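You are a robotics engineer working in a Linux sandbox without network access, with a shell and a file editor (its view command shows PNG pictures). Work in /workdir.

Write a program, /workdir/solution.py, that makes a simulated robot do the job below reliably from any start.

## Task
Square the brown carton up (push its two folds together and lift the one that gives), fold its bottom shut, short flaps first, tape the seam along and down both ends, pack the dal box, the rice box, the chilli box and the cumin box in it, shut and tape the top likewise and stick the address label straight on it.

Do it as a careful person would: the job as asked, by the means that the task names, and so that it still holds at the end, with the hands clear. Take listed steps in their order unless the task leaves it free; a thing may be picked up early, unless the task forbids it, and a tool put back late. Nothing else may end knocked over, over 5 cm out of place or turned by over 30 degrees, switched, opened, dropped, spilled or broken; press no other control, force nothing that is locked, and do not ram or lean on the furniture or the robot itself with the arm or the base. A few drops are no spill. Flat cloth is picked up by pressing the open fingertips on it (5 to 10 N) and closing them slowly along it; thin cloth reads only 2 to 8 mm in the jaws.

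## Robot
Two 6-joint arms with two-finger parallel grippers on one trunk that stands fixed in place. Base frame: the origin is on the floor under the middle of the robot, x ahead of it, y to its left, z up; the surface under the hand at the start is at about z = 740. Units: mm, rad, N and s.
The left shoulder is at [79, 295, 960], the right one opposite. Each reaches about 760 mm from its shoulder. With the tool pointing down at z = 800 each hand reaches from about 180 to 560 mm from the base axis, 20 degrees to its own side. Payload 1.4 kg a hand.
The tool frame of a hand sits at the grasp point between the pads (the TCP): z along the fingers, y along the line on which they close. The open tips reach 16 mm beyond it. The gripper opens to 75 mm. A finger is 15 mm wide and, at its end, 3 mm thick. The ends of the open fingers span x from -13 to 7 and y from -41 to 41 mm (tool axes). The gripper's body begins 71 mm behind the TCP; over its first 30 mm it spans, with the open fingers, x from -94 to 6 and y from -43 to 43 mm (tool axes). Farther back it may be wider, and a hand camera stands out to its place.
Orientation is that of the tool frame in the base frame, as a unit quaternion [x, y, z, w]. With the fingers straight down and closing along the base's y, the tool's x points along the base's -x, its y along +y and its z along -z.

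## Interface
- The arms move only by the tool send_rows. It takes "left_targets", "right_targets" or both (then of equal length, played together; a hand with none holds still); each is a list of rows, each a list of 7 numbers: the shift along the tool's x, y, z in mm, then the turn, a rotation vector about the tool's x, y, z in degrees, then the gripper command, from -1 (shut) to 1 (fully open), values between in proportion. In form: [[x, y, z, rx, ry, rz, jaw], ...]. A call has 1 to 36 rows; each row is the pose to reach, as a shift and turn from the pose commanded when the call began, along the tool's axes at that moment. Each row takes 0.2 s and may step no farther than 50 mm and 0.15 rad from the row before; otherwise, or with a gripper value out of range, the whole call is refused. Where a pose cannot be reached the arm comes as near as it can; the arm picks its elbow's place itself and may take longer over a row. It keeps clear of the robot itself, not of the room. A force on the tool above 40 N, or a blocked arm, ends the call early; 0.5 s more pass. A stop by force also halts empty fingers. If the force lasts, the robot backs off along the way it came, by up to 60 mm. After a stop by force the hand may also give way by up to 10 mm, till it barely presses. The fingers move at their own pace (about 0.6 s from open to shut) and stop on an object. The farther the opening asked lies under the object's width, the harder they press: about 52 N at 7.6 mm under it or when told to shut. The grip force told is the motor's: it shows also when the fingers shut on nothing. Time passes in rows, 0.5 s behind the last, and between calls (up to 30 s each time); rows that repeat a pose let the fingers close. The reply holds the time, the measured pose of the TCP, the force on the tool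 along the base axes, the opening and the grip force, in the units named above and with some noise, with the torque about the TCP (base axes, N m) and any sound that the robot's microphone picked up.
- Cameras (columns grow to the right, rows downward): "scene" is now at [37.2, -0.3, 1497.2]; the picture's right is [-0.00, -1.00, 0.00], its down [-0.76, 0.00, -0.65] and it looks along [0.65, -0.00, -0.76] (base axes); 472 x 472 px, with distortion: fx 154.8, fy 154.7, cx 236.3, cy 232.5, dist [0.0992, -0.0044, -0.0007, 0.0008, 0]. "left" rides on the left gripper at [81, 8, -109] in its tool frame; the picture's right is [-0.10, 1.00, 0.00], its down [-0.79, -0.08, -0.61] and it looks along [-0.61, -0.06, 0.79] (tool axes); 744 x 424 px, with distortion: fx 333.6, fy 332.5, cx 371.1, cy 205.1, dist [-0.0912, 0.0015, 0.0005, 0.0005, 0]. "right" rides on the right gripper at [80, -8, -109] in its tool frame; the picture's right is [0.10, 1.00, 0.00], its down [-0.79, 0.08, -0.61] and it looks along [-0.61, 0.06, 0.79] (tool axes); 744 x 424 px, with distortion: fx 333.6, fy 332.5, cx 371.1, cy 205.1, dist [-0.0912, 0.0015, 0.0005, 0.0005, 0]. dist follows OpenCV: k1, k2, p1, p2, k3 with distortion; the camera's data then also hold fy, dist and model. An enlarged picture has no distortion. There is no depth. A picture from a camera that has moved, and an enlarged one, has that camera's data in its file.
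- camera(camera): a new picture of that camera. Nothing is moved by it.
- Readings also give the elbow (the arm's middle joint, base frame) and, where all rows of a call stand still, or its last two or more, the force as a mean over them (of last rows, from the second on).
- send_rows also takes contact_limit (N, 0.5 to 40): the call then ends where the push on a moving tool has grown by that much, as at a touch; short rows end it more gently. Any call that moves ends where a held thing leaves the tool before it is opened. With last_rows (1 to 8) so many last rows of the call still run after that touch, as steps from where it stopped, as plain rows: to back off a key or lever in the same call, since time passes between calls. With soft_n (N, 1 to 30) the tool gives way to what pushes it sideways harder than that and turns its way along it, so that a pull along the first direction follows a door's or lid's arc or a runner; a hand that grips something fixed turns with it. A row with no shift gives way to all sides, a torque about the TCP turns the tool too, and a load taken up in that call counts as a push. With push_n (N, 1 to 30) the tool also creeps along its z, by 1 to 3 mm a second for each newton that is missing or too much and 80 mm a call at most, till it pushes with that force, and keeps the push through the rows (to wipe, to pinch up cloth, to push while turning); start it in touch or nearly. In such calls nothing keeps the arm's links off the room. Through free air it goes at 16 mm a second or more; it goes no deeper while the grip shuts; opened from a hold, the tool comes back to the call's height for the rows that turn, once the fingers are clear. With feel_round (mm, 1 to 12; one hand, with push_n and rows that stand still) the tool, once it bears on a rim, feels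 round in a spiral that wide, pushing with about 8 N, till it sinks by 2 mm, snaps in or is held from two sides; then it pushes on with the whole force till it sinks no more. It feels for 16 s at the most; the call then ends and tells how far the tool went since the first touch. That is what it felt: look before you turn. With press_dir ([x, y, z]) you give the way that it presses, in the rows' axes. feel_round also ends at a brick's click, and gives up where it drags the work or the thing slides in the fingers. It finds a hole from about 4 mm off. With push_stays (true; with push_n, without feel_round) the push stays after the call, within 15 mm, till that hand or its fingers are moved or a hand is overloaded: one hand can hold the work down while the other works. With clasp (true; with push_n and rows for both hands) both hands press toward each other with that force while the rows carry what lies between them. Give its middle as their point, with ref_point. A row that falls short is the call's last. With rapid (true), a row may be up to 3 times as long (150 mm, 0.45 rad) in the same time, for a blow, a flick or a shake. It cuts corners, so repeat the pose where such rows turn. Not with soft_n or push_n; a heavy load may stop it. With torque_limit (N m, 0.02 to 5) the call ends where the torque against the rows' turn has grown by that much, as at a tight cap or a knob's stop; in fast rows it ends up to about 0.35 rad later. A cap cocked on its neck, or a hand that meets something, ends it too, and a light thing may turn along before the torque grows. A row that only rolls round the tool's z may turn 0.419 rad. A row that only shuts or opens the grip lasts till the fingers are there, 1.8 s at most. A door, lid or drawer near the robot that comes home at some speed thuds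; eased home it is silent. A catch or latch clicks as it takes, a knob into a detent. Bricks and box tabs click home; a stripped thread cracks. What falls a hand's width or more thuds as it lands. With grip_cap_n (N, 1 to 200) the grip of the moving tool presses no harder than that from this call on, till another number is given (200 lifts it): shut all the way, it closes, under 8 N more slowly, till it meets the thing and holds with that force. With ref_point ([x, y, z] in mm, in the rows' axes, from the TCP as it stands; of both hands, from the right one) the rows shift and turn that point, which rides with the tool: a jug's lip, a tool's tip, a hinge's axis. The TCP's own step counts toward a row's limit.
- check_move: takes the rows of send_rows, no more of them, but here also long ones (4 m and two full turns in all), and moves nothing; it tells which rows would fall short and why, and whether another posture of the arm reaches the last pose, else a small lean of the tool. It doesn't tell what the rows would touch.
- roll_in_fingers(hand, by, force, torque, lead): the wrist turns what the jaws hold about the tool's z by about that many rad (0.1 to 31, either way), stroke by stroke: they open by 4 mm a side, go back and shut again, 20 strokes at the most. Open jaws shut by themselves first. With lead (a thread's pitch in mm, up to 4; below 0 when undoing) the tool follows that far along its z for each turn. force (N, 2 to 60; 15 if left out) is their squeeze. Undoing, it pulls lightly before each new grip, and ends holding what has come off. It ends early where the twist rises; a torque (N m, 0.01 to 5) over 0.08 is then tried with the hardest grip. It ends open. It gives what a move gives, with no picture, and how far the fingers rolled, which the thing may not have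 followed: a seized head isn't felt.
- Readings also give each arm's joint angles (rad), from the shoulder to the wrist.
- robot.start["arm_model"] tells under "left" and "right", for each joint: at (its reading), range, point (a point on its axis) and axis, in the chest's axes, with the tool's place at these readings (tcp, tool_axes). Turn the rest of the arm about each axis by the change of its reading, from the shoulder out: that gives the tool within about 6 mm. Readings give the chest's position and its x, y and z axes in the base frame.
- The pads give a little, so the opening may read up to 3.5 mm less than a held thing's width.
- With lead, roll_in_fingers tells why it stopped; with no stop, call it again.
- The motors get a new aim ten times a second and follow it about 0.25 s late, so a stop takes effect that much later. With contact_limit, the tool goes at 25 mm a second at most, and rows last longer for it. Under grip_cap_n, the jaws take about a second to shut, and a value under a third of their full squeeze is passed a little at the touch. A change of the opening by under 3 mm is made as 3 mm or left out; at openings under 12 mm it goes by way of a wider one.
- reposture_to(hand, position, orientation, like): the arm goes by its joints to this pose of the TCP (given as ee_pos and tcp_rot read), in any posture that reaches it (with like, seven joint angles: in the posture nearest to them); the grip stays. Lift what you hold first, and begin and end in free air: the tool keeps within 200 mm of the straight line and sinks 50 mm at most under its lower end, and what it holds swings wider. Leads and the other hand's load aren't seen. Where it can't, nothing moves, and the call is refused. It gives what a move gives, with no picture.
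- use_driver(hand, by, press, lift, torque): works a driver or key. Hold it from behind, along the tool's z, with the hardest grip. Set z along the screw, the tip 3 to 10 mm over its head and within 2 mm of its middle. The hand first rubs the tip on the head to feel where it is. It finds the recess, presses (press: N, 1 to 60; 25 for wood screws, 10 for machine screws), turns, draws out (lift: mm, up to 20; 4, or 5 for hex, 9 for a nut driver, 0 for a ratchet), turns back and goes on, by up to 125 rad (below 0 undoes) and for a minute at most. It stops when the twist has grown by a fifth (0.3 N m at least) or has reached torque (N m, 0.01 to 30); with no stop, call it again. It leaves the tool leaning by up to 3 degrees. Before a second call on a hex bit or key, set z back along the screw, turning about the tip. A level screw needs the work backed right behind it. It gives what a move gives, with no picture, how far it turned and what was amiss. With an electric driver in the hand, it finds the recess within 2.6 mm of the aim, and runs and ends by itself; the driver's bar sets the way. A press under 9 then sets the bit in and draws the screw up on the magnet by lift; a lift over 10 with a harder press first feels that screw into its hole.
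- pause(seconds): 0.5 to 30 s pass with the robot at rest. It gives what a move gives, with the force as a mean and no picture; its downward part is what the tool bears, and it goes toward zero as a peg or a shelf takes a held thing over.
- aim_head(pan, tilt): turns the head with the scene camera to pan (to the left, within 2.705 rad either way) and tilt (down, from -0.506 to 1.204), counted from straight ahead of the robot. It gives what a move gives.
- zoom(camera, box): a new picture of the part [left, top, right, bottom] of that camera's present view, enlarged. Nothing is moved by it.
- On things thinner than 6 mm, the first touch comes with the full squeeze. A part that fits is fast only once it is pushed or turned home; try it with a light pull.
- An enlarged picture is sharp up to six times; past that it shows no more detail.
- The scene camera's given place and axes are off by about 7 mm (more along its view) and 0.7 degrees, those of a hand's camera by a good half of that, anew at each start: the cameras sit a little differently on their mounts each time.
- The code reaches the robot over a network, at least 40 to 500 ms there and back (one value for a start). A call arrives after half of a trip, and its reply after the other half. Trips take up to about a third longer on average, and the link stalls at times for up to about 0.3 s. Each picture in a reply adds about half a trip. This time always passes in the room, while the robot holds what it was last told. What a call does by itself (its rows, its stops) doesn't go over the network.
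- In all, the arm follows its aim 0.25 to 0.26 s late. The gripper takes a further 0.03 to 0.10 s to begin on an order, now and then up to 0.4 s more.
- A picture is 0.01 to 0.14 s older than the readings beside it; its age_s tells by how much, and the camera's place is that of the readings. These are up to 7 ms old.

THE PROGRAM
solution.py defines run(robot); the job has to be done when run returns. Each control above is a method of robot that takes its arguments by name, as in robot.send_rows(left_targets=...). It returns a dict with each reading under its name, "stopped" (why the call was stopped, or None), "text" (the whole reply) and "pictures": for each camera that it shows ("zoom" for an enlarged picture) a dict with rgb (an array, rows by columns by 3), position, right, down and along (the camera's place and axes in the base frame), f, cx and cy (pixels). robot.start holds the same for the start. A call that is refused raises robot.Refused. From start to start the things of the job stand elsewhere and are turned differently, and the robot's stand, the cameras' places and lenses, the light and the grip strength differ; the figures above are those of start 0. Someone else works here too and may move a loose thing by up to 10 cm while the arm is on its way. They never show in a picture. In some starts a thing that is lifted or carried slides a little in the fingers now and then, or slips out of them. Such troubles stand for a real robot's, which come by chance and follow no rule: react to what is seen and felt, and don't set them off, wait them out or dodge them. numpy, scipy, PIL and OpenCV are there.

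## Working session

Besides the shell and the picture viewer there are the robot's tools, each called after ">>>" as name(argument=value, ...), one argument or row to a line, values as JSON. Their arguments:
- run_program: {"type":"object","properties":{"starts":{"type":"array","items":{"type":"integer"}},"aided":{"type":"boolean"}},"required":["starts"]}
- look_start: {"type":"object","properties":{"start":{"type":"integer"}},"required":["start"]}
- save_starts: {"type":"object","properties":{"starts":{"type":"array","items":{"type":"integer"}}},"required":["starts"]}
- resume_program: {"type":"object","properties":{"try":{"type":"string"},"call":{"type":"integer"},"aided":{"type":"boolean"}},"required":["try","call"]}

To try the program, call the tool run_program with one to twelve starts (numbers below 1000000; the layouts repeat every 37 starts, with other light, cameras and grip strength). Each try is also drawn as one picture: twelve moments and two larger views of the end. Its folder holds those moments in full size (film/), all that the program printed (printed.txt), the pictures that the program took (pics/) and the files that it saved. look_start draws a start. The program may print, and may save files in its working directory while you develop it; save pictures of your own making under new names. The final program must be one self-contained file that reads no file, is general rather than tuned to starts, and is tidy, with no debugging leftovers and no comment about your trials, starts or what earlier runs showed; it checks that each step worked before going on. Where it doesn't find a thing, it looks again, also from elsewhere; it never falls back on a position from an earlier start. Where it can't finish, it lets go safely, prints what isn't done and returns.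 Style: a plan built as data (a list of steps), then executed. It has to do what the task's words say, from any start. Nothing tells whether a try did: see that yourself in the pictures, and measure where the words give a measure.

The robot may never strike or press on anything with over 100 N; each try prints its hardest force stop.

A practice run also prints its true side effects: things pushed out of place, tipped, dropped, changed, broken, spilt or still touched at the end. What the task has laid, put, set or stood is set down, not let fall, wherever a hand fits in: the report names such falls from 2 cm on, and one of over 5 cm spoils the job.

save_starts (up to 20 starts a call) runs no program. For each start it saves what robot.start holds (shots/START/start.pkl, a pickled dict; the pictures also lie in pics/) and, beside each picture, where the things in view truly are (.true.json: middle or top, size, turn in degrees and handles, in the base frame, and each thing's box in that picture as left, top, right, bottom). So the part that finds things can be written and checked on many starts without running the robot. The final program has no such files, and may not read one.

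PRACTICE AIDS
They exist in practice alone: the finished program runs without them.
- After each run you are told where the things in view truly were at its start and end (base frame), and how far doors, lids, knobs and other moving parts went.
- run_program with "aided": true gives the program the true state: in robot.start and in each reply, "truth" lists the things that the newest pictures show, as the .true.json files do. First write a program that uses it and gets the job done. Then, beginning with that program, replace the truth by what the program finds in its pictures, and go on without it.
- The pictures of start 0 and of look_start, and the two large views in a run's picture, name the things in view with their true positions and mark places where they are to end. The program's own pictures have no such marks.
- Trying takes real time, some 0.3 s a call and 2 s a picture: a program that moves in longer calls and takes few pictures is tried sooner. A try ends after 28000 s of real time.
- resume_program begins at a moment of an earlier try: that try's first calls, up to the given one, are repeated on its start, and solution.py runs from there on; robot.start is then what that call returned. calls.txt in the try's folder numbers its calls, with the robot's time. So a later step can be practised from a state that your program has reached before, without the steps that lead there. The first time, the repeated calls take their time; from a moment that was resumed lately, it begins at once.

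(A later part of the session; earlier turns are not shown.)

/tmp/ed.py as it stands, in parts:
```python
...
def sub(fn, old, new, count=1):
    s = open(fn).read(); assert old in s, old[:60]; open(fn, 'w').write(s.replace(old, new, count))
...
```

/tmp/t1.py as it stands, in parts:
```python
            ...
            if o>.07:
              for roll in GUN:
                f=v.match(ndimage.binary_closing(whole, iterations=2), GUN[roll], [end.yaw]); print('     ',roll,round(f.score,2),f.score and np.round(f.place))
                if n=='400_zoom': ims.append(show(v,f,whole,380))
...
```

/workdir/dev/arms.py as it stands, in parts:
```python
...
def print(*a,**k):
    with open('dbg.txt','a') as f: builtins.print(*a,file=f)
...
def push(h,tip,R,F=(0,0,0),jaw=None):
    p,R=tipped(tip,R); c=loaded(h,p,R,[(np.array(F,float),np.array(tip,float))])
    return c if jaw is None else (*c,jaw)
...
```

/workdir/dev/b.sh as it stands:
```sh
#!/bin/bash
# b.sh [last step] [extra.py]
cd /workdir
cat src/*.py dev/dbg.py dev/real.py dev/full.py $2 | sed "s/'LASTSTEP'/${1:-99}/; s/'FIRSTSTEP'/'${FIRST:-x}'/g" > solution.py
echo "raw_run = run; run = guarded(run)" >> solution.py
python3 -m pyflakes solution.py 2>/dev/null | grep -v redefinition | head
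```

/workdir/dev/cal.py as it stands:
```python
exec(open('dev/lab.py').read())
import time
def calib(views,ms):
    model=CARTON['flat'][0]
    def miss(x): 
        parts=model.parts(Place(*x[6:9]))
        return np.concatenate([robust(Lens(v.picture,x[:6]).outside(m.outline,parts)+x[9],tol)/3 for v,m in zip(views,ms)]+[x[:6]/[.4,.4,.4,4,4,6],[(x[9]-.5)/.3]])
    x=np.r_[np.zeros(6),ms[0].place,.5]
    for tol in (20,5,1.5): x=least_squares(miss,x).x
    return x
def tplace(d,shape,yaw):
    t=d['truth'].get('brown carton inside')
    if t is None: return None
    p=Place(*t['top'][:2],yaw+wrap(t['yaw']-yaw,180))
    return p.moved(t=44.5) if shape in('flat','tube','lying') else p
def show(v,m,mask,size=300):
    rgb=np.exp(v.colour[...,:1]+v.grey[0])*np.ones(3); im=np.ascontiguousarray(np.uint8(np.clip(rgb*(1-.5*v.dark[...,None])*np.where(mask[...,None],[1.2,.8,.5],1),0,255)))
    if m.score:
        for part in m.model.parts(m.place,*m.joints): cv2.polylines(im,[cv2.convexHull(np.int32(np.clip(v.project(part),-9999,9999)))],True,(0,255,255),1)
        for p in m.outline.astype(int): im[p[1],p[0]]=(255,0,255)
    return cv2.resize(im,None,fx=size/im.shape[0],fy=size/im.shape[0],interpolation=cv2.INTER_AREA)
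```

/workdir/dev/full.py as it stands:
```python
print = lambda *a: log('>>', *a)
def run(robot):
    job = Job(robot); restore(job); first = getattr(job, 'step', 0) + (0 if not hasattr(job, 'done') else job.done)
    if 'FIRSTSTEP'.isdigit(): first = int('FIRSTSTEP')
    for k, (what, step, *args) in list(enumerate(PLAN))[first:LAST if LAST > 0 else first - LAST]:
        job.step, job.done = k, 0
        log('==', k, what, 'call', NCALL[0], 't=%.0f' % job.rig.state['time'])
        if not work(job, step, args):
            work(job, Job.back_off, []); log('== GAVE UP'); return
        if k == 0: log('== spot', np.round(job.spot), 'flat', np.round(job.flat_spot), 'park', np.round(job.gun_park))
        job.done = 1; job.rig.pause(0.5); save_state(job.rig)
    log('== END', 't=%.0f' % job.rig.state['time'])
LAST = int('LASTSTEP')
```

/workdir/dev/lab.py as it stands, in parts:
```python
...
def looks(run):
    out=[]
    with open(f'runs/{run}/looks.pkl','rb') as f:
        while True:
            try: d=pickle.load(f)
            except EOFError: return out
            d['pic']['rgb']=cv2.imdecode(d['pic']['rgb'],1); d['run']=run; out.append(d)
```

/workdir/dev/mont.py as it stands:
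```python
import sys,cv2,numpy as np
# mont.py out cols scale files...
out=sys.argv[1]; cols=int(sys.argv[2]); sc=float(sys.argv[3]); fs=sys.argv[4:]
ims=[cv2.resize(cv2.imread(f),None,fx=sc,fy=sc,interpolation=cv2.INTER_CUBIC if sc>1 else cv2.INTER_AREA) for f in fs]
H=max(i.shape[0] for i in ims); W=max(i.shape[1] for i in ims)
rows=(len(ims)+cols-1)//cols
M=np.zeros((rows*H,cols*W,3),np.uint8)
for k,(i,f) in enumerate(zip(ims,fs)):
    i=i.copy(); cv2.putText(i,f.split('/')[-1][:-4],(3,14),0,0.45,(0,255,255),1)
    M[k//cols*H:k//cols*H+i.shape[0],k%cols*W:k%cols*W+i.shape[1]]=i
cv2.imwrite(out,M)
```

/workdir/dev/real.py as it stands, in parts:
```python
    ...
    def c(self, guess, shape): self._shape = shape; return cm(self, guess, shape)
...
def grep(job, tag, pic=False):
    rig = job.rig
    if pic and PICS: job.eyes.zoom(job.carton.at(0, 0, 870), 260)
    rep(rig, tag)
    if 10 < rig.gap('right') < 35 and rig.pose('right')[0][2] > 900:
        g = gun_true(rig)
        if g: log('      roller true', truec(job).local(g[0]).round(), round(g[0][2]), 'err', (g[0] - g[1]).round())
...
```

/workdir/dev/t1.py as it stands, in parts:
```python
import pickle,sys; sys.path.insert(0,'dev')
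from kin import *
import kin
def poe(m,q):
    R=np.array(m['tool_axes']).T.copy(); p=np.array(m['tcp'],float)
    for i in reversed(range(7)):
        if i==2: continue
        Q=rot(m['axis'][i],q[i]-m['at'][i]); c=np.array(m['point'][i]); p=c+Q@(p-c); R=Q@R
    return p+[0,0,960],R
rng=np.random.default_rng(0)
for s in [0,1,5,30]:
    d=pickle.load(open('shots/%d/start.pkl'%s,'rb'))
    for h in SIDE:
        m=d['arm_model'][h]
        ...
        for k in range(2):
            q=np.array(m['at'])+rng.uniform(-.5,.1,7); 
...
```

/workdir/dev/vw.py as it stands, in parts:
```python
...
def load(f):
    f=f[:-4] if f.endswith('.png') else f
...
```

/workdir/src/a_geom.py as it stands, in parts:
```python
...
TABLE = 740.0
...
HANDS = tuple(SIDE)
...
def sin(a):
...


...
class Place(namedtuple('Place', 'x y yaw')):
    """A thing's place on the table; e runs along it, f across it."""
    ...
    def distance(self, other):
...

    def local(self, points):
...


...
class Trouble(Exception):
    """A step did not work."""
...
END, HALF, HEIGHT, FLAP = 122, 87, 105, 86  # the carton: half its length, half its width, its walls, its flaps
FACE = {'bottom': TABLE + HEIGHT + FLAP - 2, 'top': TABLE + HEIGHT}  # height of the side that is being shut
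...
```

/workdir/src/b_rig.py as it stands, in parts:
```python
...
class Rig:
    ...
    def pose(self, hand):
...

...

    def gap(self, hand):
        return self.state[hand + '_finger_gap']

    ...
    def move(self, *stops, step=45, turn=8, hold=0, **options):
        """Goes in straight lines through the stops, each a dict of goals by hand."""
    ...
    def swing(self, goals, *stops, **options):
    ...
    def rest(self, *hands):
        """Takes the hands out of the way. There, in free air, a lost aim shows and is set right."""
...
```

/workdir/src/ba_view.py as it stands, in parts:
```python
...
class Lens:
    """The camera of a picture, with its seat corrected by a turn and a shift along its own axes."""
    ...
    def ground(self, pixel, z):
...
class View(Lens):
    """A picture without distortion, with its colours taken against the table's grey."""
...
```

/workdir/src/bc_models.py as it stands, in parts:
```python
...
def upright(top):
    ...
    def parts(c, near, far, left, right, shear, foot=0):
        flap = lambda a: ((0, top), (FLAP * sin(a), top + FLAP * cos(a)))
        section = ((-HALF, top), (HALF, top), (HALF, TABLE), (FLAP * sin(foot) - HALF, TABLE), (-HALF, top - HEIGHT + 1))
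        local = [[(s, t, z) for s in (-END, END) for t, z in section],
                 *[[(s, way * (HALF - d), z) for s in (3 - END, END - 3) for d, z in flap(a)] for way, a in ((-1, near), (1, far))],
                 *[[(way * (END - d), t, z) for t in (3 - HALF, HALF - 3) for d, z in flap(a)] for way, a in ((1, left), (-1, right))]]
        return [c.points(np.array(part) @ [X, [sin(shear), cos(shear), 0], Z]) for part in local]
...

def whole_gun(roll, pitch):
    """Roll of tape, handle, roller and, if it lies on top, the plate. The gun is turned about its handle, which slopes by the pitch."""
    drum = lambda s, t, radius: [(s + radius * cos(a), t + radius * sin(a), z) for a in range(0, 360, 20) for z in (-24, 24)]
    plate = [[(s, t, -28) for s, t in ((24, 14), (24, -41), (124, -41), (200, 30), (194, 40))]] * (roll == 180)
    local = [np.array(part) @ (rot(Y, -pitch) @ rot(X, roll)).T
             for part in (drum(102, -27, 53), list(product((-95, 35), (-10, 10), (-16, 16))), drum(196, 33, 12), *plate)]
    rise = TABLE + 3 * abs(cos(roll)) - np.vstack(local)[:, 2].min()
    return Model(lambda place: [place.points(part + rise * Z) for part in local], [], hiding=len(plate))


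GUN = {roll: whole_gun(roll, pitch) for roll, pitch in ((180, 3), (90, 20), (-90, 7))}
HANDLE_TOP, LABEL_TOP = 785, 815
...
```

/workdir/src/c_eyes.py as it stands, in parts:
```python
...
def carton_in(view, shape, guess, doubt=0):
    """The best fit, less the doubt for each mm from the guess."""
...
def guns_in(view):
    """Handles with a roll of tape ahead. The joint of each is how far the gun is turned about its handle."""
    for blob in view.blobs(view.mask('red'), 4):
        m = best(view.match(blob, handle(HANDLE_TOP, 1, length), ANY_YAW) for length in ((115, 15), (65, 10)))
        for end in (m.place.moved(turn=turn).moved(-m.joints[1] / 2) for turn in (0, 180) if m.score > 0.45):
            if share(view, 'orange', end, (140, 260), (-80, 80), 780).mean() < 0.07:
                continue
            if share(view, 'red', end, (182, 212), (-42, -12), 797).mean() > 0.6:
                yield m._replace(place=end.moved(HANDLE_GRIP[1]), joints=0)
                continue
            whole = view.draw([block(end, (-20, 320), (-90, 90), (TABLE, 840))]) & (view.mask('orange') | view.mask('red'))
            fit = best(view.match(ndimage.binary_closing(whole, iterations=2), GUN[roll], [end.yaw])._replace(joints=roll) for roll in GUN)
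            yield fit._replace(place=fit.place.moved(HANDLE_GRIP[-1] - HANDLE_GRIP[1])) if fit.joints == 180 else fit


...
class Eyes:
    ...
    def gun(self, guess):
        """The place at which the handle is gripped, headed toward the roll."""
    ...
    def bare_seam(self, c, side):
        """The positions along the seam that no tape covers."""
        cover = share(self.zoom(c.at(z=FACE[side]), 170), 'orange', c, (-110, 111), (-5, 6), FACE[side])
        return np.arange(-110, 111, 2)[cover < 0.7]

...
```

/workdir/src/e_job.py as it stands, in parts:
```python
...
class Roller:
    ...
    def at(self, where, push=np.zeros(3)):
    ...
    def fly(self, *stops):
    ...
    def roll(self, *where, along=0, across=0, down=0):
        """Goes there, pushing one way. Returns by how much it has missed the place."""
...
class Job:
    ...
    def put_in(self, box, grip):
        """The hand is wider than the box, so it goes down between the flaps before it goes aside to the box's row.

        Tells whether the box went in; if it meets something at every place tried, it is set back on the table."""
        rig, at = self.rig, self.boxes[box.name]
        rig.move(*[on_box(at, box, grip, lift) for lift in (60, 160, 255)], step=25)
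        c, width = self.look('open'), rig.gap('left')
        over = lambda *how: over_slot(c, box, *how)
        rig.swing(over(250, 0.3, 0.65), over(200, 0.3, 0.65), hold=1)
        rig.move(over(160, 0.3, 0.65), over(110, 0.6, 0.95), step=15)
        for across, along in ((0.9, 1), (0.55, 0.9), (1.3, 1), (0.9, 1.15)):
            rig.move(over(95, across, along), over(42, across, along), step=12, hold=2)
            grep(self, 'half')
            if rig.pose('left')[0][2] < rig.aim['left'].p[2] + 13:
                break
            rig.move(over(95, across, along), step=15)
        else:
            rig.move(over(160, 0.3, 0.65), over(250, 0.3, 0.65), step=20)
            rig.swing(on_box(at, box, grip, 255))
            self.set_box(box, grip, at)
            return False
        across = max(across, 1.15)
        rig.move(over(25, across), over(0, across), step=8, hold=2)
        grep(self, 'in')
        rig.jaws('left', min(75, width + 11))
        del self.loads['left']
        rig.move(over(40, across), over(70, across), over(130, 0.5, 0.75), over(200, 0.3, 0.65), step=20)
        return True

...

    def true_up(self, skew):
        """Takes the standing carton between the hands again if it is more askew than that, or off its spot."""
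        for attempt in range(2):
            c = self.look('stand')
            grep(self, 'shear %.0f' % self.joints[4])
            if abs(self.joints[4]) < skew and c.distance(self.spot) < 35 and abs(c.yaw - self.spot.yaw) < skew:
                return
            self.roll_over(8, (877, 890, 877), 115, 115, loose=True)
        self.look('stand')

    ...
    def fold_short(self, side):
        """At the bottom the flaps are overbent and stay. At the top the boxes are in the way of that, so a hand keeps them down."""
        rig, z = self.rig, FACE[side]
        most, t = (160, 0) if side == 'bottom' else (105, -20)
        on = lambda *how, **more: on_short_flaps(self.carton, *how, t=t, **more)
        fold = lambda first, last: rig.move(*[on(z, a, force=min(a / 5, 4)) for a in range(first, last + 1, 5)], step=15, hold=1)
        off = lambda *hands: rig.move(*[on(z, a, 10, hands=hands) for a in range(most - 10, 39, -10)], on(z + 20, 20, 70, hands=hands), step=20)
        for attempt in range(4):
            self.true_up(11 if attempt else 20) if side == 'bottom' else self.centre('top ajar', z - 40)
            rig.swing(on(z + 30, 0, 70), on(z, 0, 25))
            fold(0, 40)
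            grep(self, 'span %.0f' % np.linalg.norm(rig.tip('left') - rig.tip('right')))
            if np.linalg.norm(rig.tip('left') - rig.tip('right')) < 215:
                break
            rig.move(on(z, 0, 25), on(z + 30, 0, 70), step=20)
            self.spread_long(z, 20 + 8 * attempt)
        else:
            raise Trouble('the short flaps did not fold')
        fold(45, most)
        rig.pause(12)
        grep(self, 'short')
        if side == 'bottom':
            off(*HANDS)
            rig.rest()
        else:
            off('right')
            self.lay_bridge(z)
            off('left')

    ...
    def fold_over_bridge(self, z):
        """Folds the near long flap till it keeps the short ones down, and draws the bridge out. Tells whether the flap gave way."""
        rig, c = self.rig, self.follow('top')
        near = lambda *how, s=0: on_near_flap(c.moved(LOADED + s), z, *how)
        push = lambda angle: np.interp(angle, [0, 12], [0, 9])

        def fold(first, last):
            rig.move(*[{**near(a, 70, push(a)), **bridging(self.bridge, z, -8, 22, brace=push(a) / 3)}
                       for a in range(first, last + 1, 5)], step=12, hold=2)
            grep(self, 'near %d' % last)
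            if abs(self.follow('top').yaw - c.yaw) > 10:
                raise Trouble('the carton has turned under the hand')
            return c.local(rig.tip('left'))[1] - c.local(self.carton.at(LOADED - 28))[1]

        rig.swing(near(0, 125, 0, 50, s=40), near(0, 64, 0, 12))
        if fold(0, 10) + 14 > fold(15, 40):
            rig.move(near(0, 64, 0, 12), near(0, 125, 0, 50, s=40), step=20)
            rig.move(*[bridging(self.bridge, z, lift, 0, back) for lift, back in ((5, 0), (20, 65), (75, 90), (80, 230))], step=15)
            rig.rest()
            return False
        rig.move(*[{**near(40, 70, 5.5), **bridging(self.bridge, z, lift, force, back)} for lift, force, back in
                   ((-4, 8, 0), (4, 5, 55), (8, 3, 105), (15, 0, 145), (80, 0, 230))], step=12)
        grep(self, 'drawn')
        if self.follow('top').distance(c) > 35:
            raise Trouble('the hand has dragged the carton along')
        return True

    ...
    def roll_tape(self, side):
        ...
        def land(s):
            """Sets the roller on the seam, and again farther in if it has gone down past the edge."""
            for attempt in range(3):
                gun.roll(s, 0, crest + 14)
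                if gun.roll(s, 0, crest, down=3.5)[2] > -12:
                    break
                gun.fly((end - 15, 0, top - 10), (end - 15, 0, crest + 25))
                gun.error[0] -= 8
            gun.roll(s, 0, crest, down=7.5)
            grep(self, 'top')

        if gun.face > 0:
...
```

```bash
cd /workdir && cat > /tmp/e.py <<'E'
exec(open('dev/ed.py').read())
J='e_job.py'
sub('bc_models.py',"def whole_gun(roll, pitch):\n    \"\"\"Roll of tape, handle, roller and, if it lies on top, the plate.","def whole_gun(roll, pitch, hidden):\n    \"\"\"Roll of tape, handle, roller and, if it hides them, the plate.")
sub('bc_models.py',"(194, 40))]] * (roll == 180)","(194, 40))]] * hidden")
sub('bc_models.py',"GUN = {roll: whole_gun(roll, pitch) for roll, pitch in ((180, 3), (90, 20), (-90, 7))}","GUN = [(lie[0], whole_gun(*lie)) for lie in ((180, 3, True), (90, 20, False), (90, 20, True), (-90, 7, False), (-90, 7, True))]")
sub('c_eyes.py',"GUN[roll], [end.yaw])._replace(joints=roll) for roll in GUN)","model, [end.yaw])._replace(joints=roll) for roll, model in GUN)")
sub('bc_models.py',"(FLAP * sin(foot) - HALF, TABLE)","(FLAP * sin(max(foot, -2)) - HALF, TABLE)")
sub('c_eyes.py',"""c, (-110, 111), (-5, 6), FACE[side])
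        return np.arange(-110, 111, 2)[cover < 0.7]""","""c, (-110, 111), (-45, 46), FACE[side])
        return np.arange(-110, 111, 2)[cover < 0.33]""")
sub(J,'''    def true_up(self, skew):
        """Takes the standing carton between the hands again if it is more askew than that, or off its spot."""''','''    def true_up(self):
        """Takes the standing carton between the hands again if it is askew or off its spot."""''')
sub(J,"if abs(self.joints[4]) < skew and c.distance(self.spot) < 35 and abs(c.yaw - self.spot.yaw) < skew:","if abs(self.joints[4]) < 11 and c.distance(self.spot) < 35 and abs(c.yaw - self.spot.yaw) < 12:")
sub(J,"self.true_up(11 if attempt else 20) if","self.true_up() if")
sub(J,"""        if side == 'bottom':
            off(*HANDS)
            rig.rest()
""","""        if side == 'bottom':
            resisted = all(np.linalg.norm(rig.lag(h)) > 8 for h in HANDS)
            off(*HANDS)
            rig.rest()
            if not resisted:
                raise Trouble('a short flap has slipped from under the fingers')
""")
sub('b_rig.py',"""    def gap(self, hand):""","""    def lag(self, hand):
        \"\"\"How far the hand is held back from its aim.\"\"\"
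        return self.aim[hand].p - self.pose(hand)[0]

    def gap(self, hand):""")
sub(J,"if rig.pose('left')[0][2] < rig.aim['left'].p[2] + 13:","if rig.lag('left')[2] > -13:")
sub(J,"""        def fold(first, last):
            rig.move(*[{**near(a, 70, push(a)), **bridging""","""        def fold(first, last):
            rig.move(*[{**near(a, np.interp(a, [5, 25], [lever, 70]), push(a)), **bridging""")
sub(J,"""        rig.swing(near(0, 125, 0, 50, s=40), near(0, 64, 0, 12))
        if fold(0, 10) + 14 > fold(15, 40):
""","""        for lever in (61, 49):
            rig.swing(near(0, 125, 0, 50, s=40), near(0, lever, 0, 12))
            upright = fold(0, 10)
            if rig.lag('left') @ c.f > 7:
                break
        if upright + 14 > fold(15, 40):
""")
sub(J,"""                if gun.roll(s, 0, crest, down=3.5)[2] > -12:
                    break
                gun.fly((end - 15, 0, top - 10), (end - 15, 0, crest + 25))
                gun.error[0] -= 8
            gun.roll(s, 0, crest, down=7.5)
            grep(self, 'top')
""","""                if all(gun.roll(s, 0, crest, down=force)[2] > -15 for force in (3.5, 7.5)):
                    grep(self, 'top')
                    return
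                gun.fly((end - 15, 0, top - 10), (end - 15, 0, crest + 25))
                gun.error[0] -= 8
            raise Trouble('the roller does not stay on the seam')
""")
E
python3 /tmp/e.py && sed -i 's/for roll in GUN:/for roll,mod in GUN:/; s/GUN\[roll\]/mod/' /tmp/t1.py && python3 /tmp/t1.py | sed -n 2,9p
cat > /tmp/t2.py <<'E'
exec(open('dev/cal.py').read())
import glob
import sys
for run in ('104_start33','104_start29','104_start21','104_start26','098_start28'):
    L=looks(run); out=[]
    for l in L:
        if l['name']=='carton' and l['info'][2]=='bottom' and l['info'][0]=='scene' and l['time']<1100:
            v=View(l['pic'],l['fix'],l['grey']); m=carton_in(v,'bottom',Place(*l['info'][1])); tp=tplace(l,'bottom',m.place.yaw)
            if tp and m.score: out.append('%d/%d'%(tp.local(m.place.at())[1],m.joints[5]))
    print(run,' '.join(out))
    print(set(l['name'] for l in L)) if run.endswith('33') else 0
E
python3 /tmp/t2.py
```

```text
104_start33 2/0 12/-7 0/1 10/-5 0/0 0/0 0/0 2/0 0/4 18/-12 16/-10 14/-9 1/0 20/-13 19/-12 1/0 22/-14 0/0 22/-15 16/-11 17/-12 18/-12
{'end', 'label', 'tape gun', 'cumin box', 'carton', 'held label', 'rice box', 'chilli box', 'dal box'}
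104_start29 8/-4 0/7 -1/3 0/2 1/-1 1/0 1/-1 0/0 18/-13 14/-11 14/-9 1/0 1/0 2/0 0/2 0/0 0/0 0/0 0/0 0/0 1/-1 1/-1 29/-20 1/-1
104_start21 8/-1 13/-1 4/6 5/5 4/6 4/0 4/0 4/0 -1/3 4/0 4/0 4/0 4/-1 4/-1 4/-1 4/-1 4/0
104_start26 7/-2 10/1 4/3 4/3 3/2 5/0 4/0 3/0 -4/3 4/0 3/0 3/0 3/0 4/0 4/0 4/0 4/0
098_start28 0/3 0/3 2/0 2/0 2/0 1/0 -2/5 1/0 0/0 0/0 0/0 0/1 1/1 1/1Traceback (most recent call last):
  File "/tmp/e.py", line 3, in <module>
    sub('bc_models.py',"def whole_gun(roll, pitch):\n    \"\"\"Roll of tape, handle, roller and, if it lies on top, the plate.","def whole_gun(roll, pitch, hidden):\n    \"\"\"Roll of tape, handle, roller and, if it hides them, the plate.")
    ~~~^^^^^^^^^^^^^^^^^^^^^^^^^^^^^^^^^^^^^^^^^^^^^^^^^^^^^^^^^^^^^^^^^^^^^^^^^^^^^^^^^^^^^^^^^^^^^^^^^^^^^^^^^^^^^^^^^^^^^^^^^^^^^^^^^^^^^^^^^^^^^^^^^^^^^^^^^^^^^^^^^^^^^^^^^^^^^^^^^^^^^^^^^^^^^^^^^^^^^^^^^^^^^^^^^^^^^^^^^^^^^^^^^^^^^^^^^
  File "<string>", line 3, in sub
FileNotFoundError: [Errno 2] No such file or directory: 'bc_models.py'
```

```bash
cd /workdir && cat dev/ed.py; sed -i "s/sub('bc_models.py'/sub('src\/bc_models.py'/; s/sub('c_eyes.py'/sub('src\/c_eyes.py'/; s/sub('b_rig.py'/sub('src\/b_rig.py'/; s/^J='e_job.py'/J='src\/e_job.py'/" /tmp/e.py && python3 /tmp/e.py && sed -i 's/for roll in GUN:/for roll,mod in GUN:/; s/GUN\[roll\]/mod/' /tmp/t1.py && python3 /tmp/t1.py | sed -n 2,9p; python3 /tmp/t2.py | grep -v "^{"; diff -rq src src_bak8
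```

```text
import re
def sub(fn, old, new, count=1):
    s = open(fn).read(); assert old in s, old[:60]; open(fn, 'w').write(s.replace(old, new, count))
def between(fn, a, b, new):
    s = open(fn).read(); i = s.index(a); j = s.index(b, i + 1); open(fn, 'w').write(s[:i] + new + s[j:])
399_zoom 1841 0.89 [ 685. -396.   84.] [785. 129.]
   0.02 0.0
   0.24 0.0
      180 0.35 [ 687. -429.  264.]
      90 0.54 [ 670. -419.  245.]
      90 0.83 [ 670. -419.  245.]
      -90 0.22 [ 642. -407.  257.]
      -90 0.24 [ 642. -406.  256.]
104_start33 2/0 4/-2 0/1 0/0 0/0 0/0 0/0 2/0 0/4 1/0 0/0 0/0 1/0 4/-2 1/0 0/0 0/0 0/0 0/0 0/0 0/0 1/0
104_start29 5/-2 0/7 -1/3 0/2 1/-1 1/0 1/-1 0/0 0/-1 1/-1 1/0 1/0 1/0 2/0 0/2 0/0 0/0 0/0 0/0 0/0 1/-1 1/-1 1/-2 1/-1
104_start21 8/-1 13/-1 4/6 5/5 4/6 4/0 4/0 4/0 -1/3 4/0 4/0 4/0 4/-1 4/-1 4/-1 4/-1 4/0
104_start26 6/-2 10/1 4/3 4/3 3/2 5/0 4/0 3/0 -4/3 4/0 3/0 3/0 3/0 4/0 4/0 4/0 4/0
098_start28 0/3 0/3 2/0 2/0 2/0 1/0 -2/5 1/0 0/0 0/0 0/0 0/1 1/1 1/1
Files src/b_rig.py and src_bak8/b_rig.py differ
Files src/bc_models.py and src_bak8/bc_models.py differ
Files src/c_eyes.py and src_bak8/c_eyes.py differ
Files src/e_job.py and src_bak8/e_job.py differ
```

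```bash
cd /workdir; ls shots/30 shots/30/pics | head -20; python3 - <<'E'
import json,glob
for s in (30,34):
    f=glob.glob('shots/%d/pics/*scene*.true.json'%s)[0]; d=json.load(open(f))
    d=d if isinstance(d,list) else d.get('things',d)
    print(s,[ (t['name'][:14],[round(x) for x in (t.get('top') or t.get('middle'))],round(t.get('turn',t.get('yaw',0)))) for t in d] if isinstance(d,list) else d)
E
python3 dev/mont.py v/a.png 2 1.3 shots/30/pics/*scene.png shots/34/pics/*scene.png; ls -d runs/*start30 runs/*start34
```

```text
shots/30:
pics
start.pkl

shots/30/pics:
000_left.json
000_left.png
000_left.true.json
000_right.json
000_right.png
000_right.true.json
000_scene.json
000_scene.png
000_scene.true.jsonTraceback (most recent call last):
  File "<stdin>", line 5, in <module>
TypeError: 'NoneType' object is not iterable
ls: cannot access 'runs/*start30': No such file or directory
ls: cannot access 'runs/*start34': No such file or directory
```

View /workdir/v/a.png

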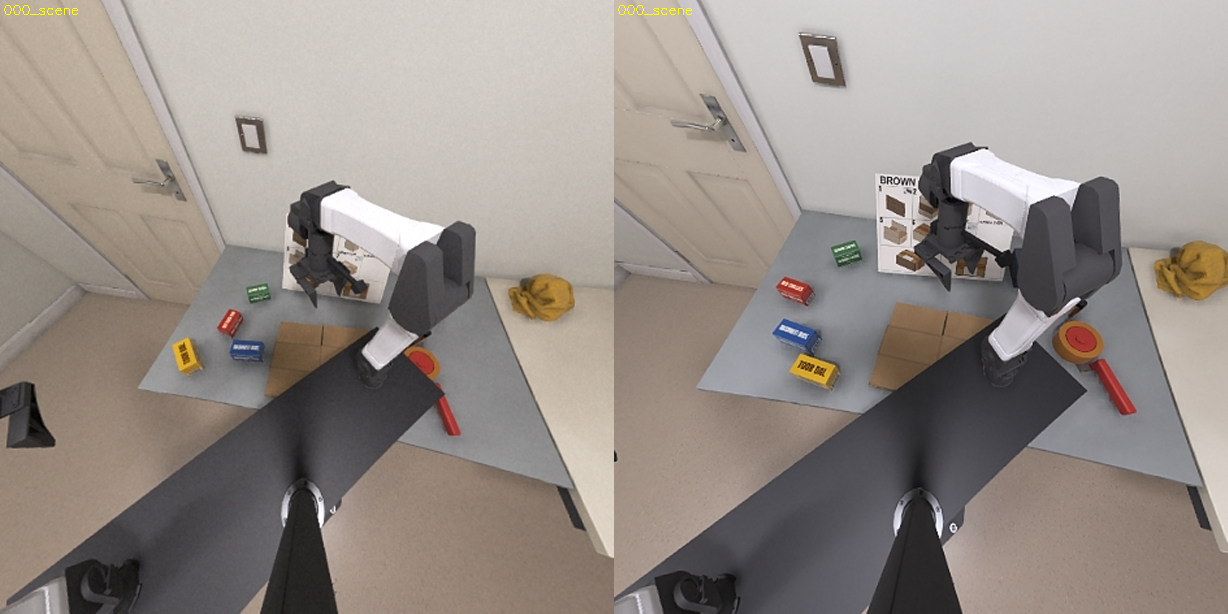

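```bash
cd /workdir && cat > /tmp/t3.py <<'E'
exec(open('dev/cal.py').read())
import json,pickle
for s in (30,34):
    d=json.load(open('shots/%d/pics/000_scene.true.json'%s)); d=d if isinstance(d,list) else d.get('things',d)
    print(s,[(t['name'][:10],[round(x) for x in (t.get('top') or t.get('middle') or [])][:2],round(t.get('turn',t.get('yaw',0)) or 0)) for t in d if isinstance(t,dict)])
    st=pickle.load(open('shots/%d/start.pkl'%s,'rb')); p=st['pictures']['scene']; L=Lens(p,np.zeros(6))
    px={30:[(138,388),(226,245),(486,278),(570,487)],34:[(82,388),(187,210),(513,250),(590,485)]}[s]
    print('  corners',[np.round(L.ground(np.array(q)/1.3,740)[:2]) for q in px], st['left_ee_pos'],st['right_ee_pos'],[v for k,v in st.items() if 'head' in k])
E
python3 /tmp/t3.py; sed -n '/^def arm_base/,/^def solve/p' src/a_geom.py | head -50; cat src/bb_table.py | sed -n 3,58p
```

```text
30 [('brown cart', [], -132), ('dal box', [], -3), ('brown cart', [206, -174], -132), ('rice box', [], -129), ('chilli box', [], 127), ('cumin box', [], -109), ('address la', [], -158), ('brown cart', [], 0), ('brown cart', [], 0), ('brown cart', [], 0), ('brown cart', [], 0), ('brown cart', [], 0), ('brown cart', [], 0), ('brown cart', [], 0), ('brown cart', [], 0), ('leaflet', [], -136)]
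  corners [array([477., 325.]), array([ 981., -198.]), array([   76., -1096.]), array([-456., -571.])] [315.6, 349.2, 977.4] [265.9, -292.3, 1012.1] [[-0.609, 0.969]]
34 [('brown cart', [], -139), ('dal box', [], -144), ('brown cart', [217, -185], -139), ('rice box', [], -147), ('chilli box', [], -147), ('cumin box', [], -101), ('address la', [], -125), ('brown cart', [], 0), ('brown cart', [], 0), ('brown cart', [], 0), ('brown cart', [], 0), ('brown cart', [], 0), ('leaflet', [], -131), ('brown cart', [], 0), ('brown cart', [], 0), ('brown cart', [], 0)]
  corners [array([510., 349.]), array([1019., -153.]), array([  142., -1038.]), array([-380., -550.])] [312.6, 361.5, 977.1] [262.4, -342.2, 979.4] [[-0.609, 1.023]]
def arm_base(hand):
    return np.array([60.0, 300 * SIDE[hand], 960])


def chain(hand, q):
    """TCP, tool axes and the (point, axis) of each joint."""
    s, base = SIDE[hand], arm_base(hand)
    plane = rot(Z, -s * q[0])
    along = lambda a: plane @ [sin(a), 0, cos(a)]
    pitch = q[1] + q[2] + q[3]
    shoulder = base + plane @ [20, 0, 0]
    elbow = shoulder + UPPER * along(q[1])
    fore = elbow + FORE * along(q[1] + q[2] - KINK)
    wrist = fore + LINK * along(pitch)
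    link = plane @ rot(Y, pitch)
    R = link @ rot(X, -s * (q[4] - 90)) @ rot(Z, -s * q[5])
    joints = [(base, -s * Z), (shoulder, plane[:, 1]), (elbow, plane[:, 1]), (fore, plane[:, 1]),
              (wrist, -s * link[:, 0]), (wrist, -s * R[:, 2])]
    return wrist + R @ WRIST_TO_TCP, R, joints


def solve(hand, p, R):
# ---------------------------------------------------------------- room on the table

def patch(s0, s1, t0, t1):
    """Points (s, t) that cover a rectangle."""
    return np.stack(np.meshgrid(*(np.linspace(a, b, 2 + int((b - a) / 25)) for a, b in ((s0, s1), (t0, t1)))), -1).reshape(-1, 2)


def cells(place, shape):
    xy = np.array(place[:2]) + shape @ [place.e[:2], place.f[:2]]
    return tuple(np.clip(np.rint((xy - GRID[0, 0, :2]) / CELL).astype(int), 0, np.array(GRID.shape[:2]) - 1).T)


def covered(place, shape):
    mask = np.zeros(GRID.shape[:2], bool)
    mask[cells(place, shape)] = True
    return hull(mask)


class Room:
    """How far each point of the table's plane is from what a mask marks."""

    def __init__(self, taken):
        self.free = CELL * (ndimage.distance_transform_edt(~taken) - ndimage.distance_transform_edt(taken))

    def lack(self, place, shape, margin):
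        """By how much the shape comes nearer than the margin."""
        return max(0, margin - self.free[cells(place, shape)].min())


def table_map(view):
    """The table top, and the leaflet and label feeder on it, as masks on the grid; and the table's colour."""
    colour = view.sample(view.colour, GRID)
    middle = colour[40:110, 80:280].reshape(-1, 3)
    middle = middle[(np.hypot(middle[:, 1], middle[:, 2]) < 0.2) & (middle[:, 0] > np.median(middle[:, 0]) - 0.4)]
    grey = np.median(middle, 0)
    light, red, green = np.moveaxis(colour - grey, -1, 0)
    near = (GRID[..., 0] > 200) & (GRID[..., 0] < 830)
    labels, _ = ndimage.label(ndimage.binary_opening(
        near & (abs(red) < 0.06) & (abs(green) < 0.05) & (light > -0.7) & (light < 0.3), iterations=3))
    top = hull((labels > 0) & (np.bincount(labels.ravel())[labels] > 1500))
    plain = ndimage.binary_erosion(top, iterations=6) & (abs(red) < 0.25) & (abs(green) < 0.1)
    fixed = ndimage.binary_closing(plain & ((light > 0.2) | (light < -0.9)), iterations=2)
    return top, ndimage.binary_opening(fixed, iterations=4), grey


GUN_SHAPE = np.vstack([patch(-98, 20, -15, 15), patch(45, 150, -79, 26), patch(180, 208, 20, 45)])
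FEEDER_SHAPE = patch(-60, 70, -55, 55)
FLAT_SHAPE = patch(-290, 120, -136, 136)
PRISING_ZONE = patch(-415, 285, -140, 95)
WORK_ZONE = np.vstack([patch(-380, 352, -120, 90), patch(-150, 150, -175, 175)])
POINT = np.zeros((1, 2))


def box_shape(name):
    length, width, _ = BOXES[name]
    return patch(-length / 2, length / 2, -width / 2, width / 2)
```

```bash
cd /workdir; dev/b.sh; python3 -c "import solution"
```

```text
(no output)
```

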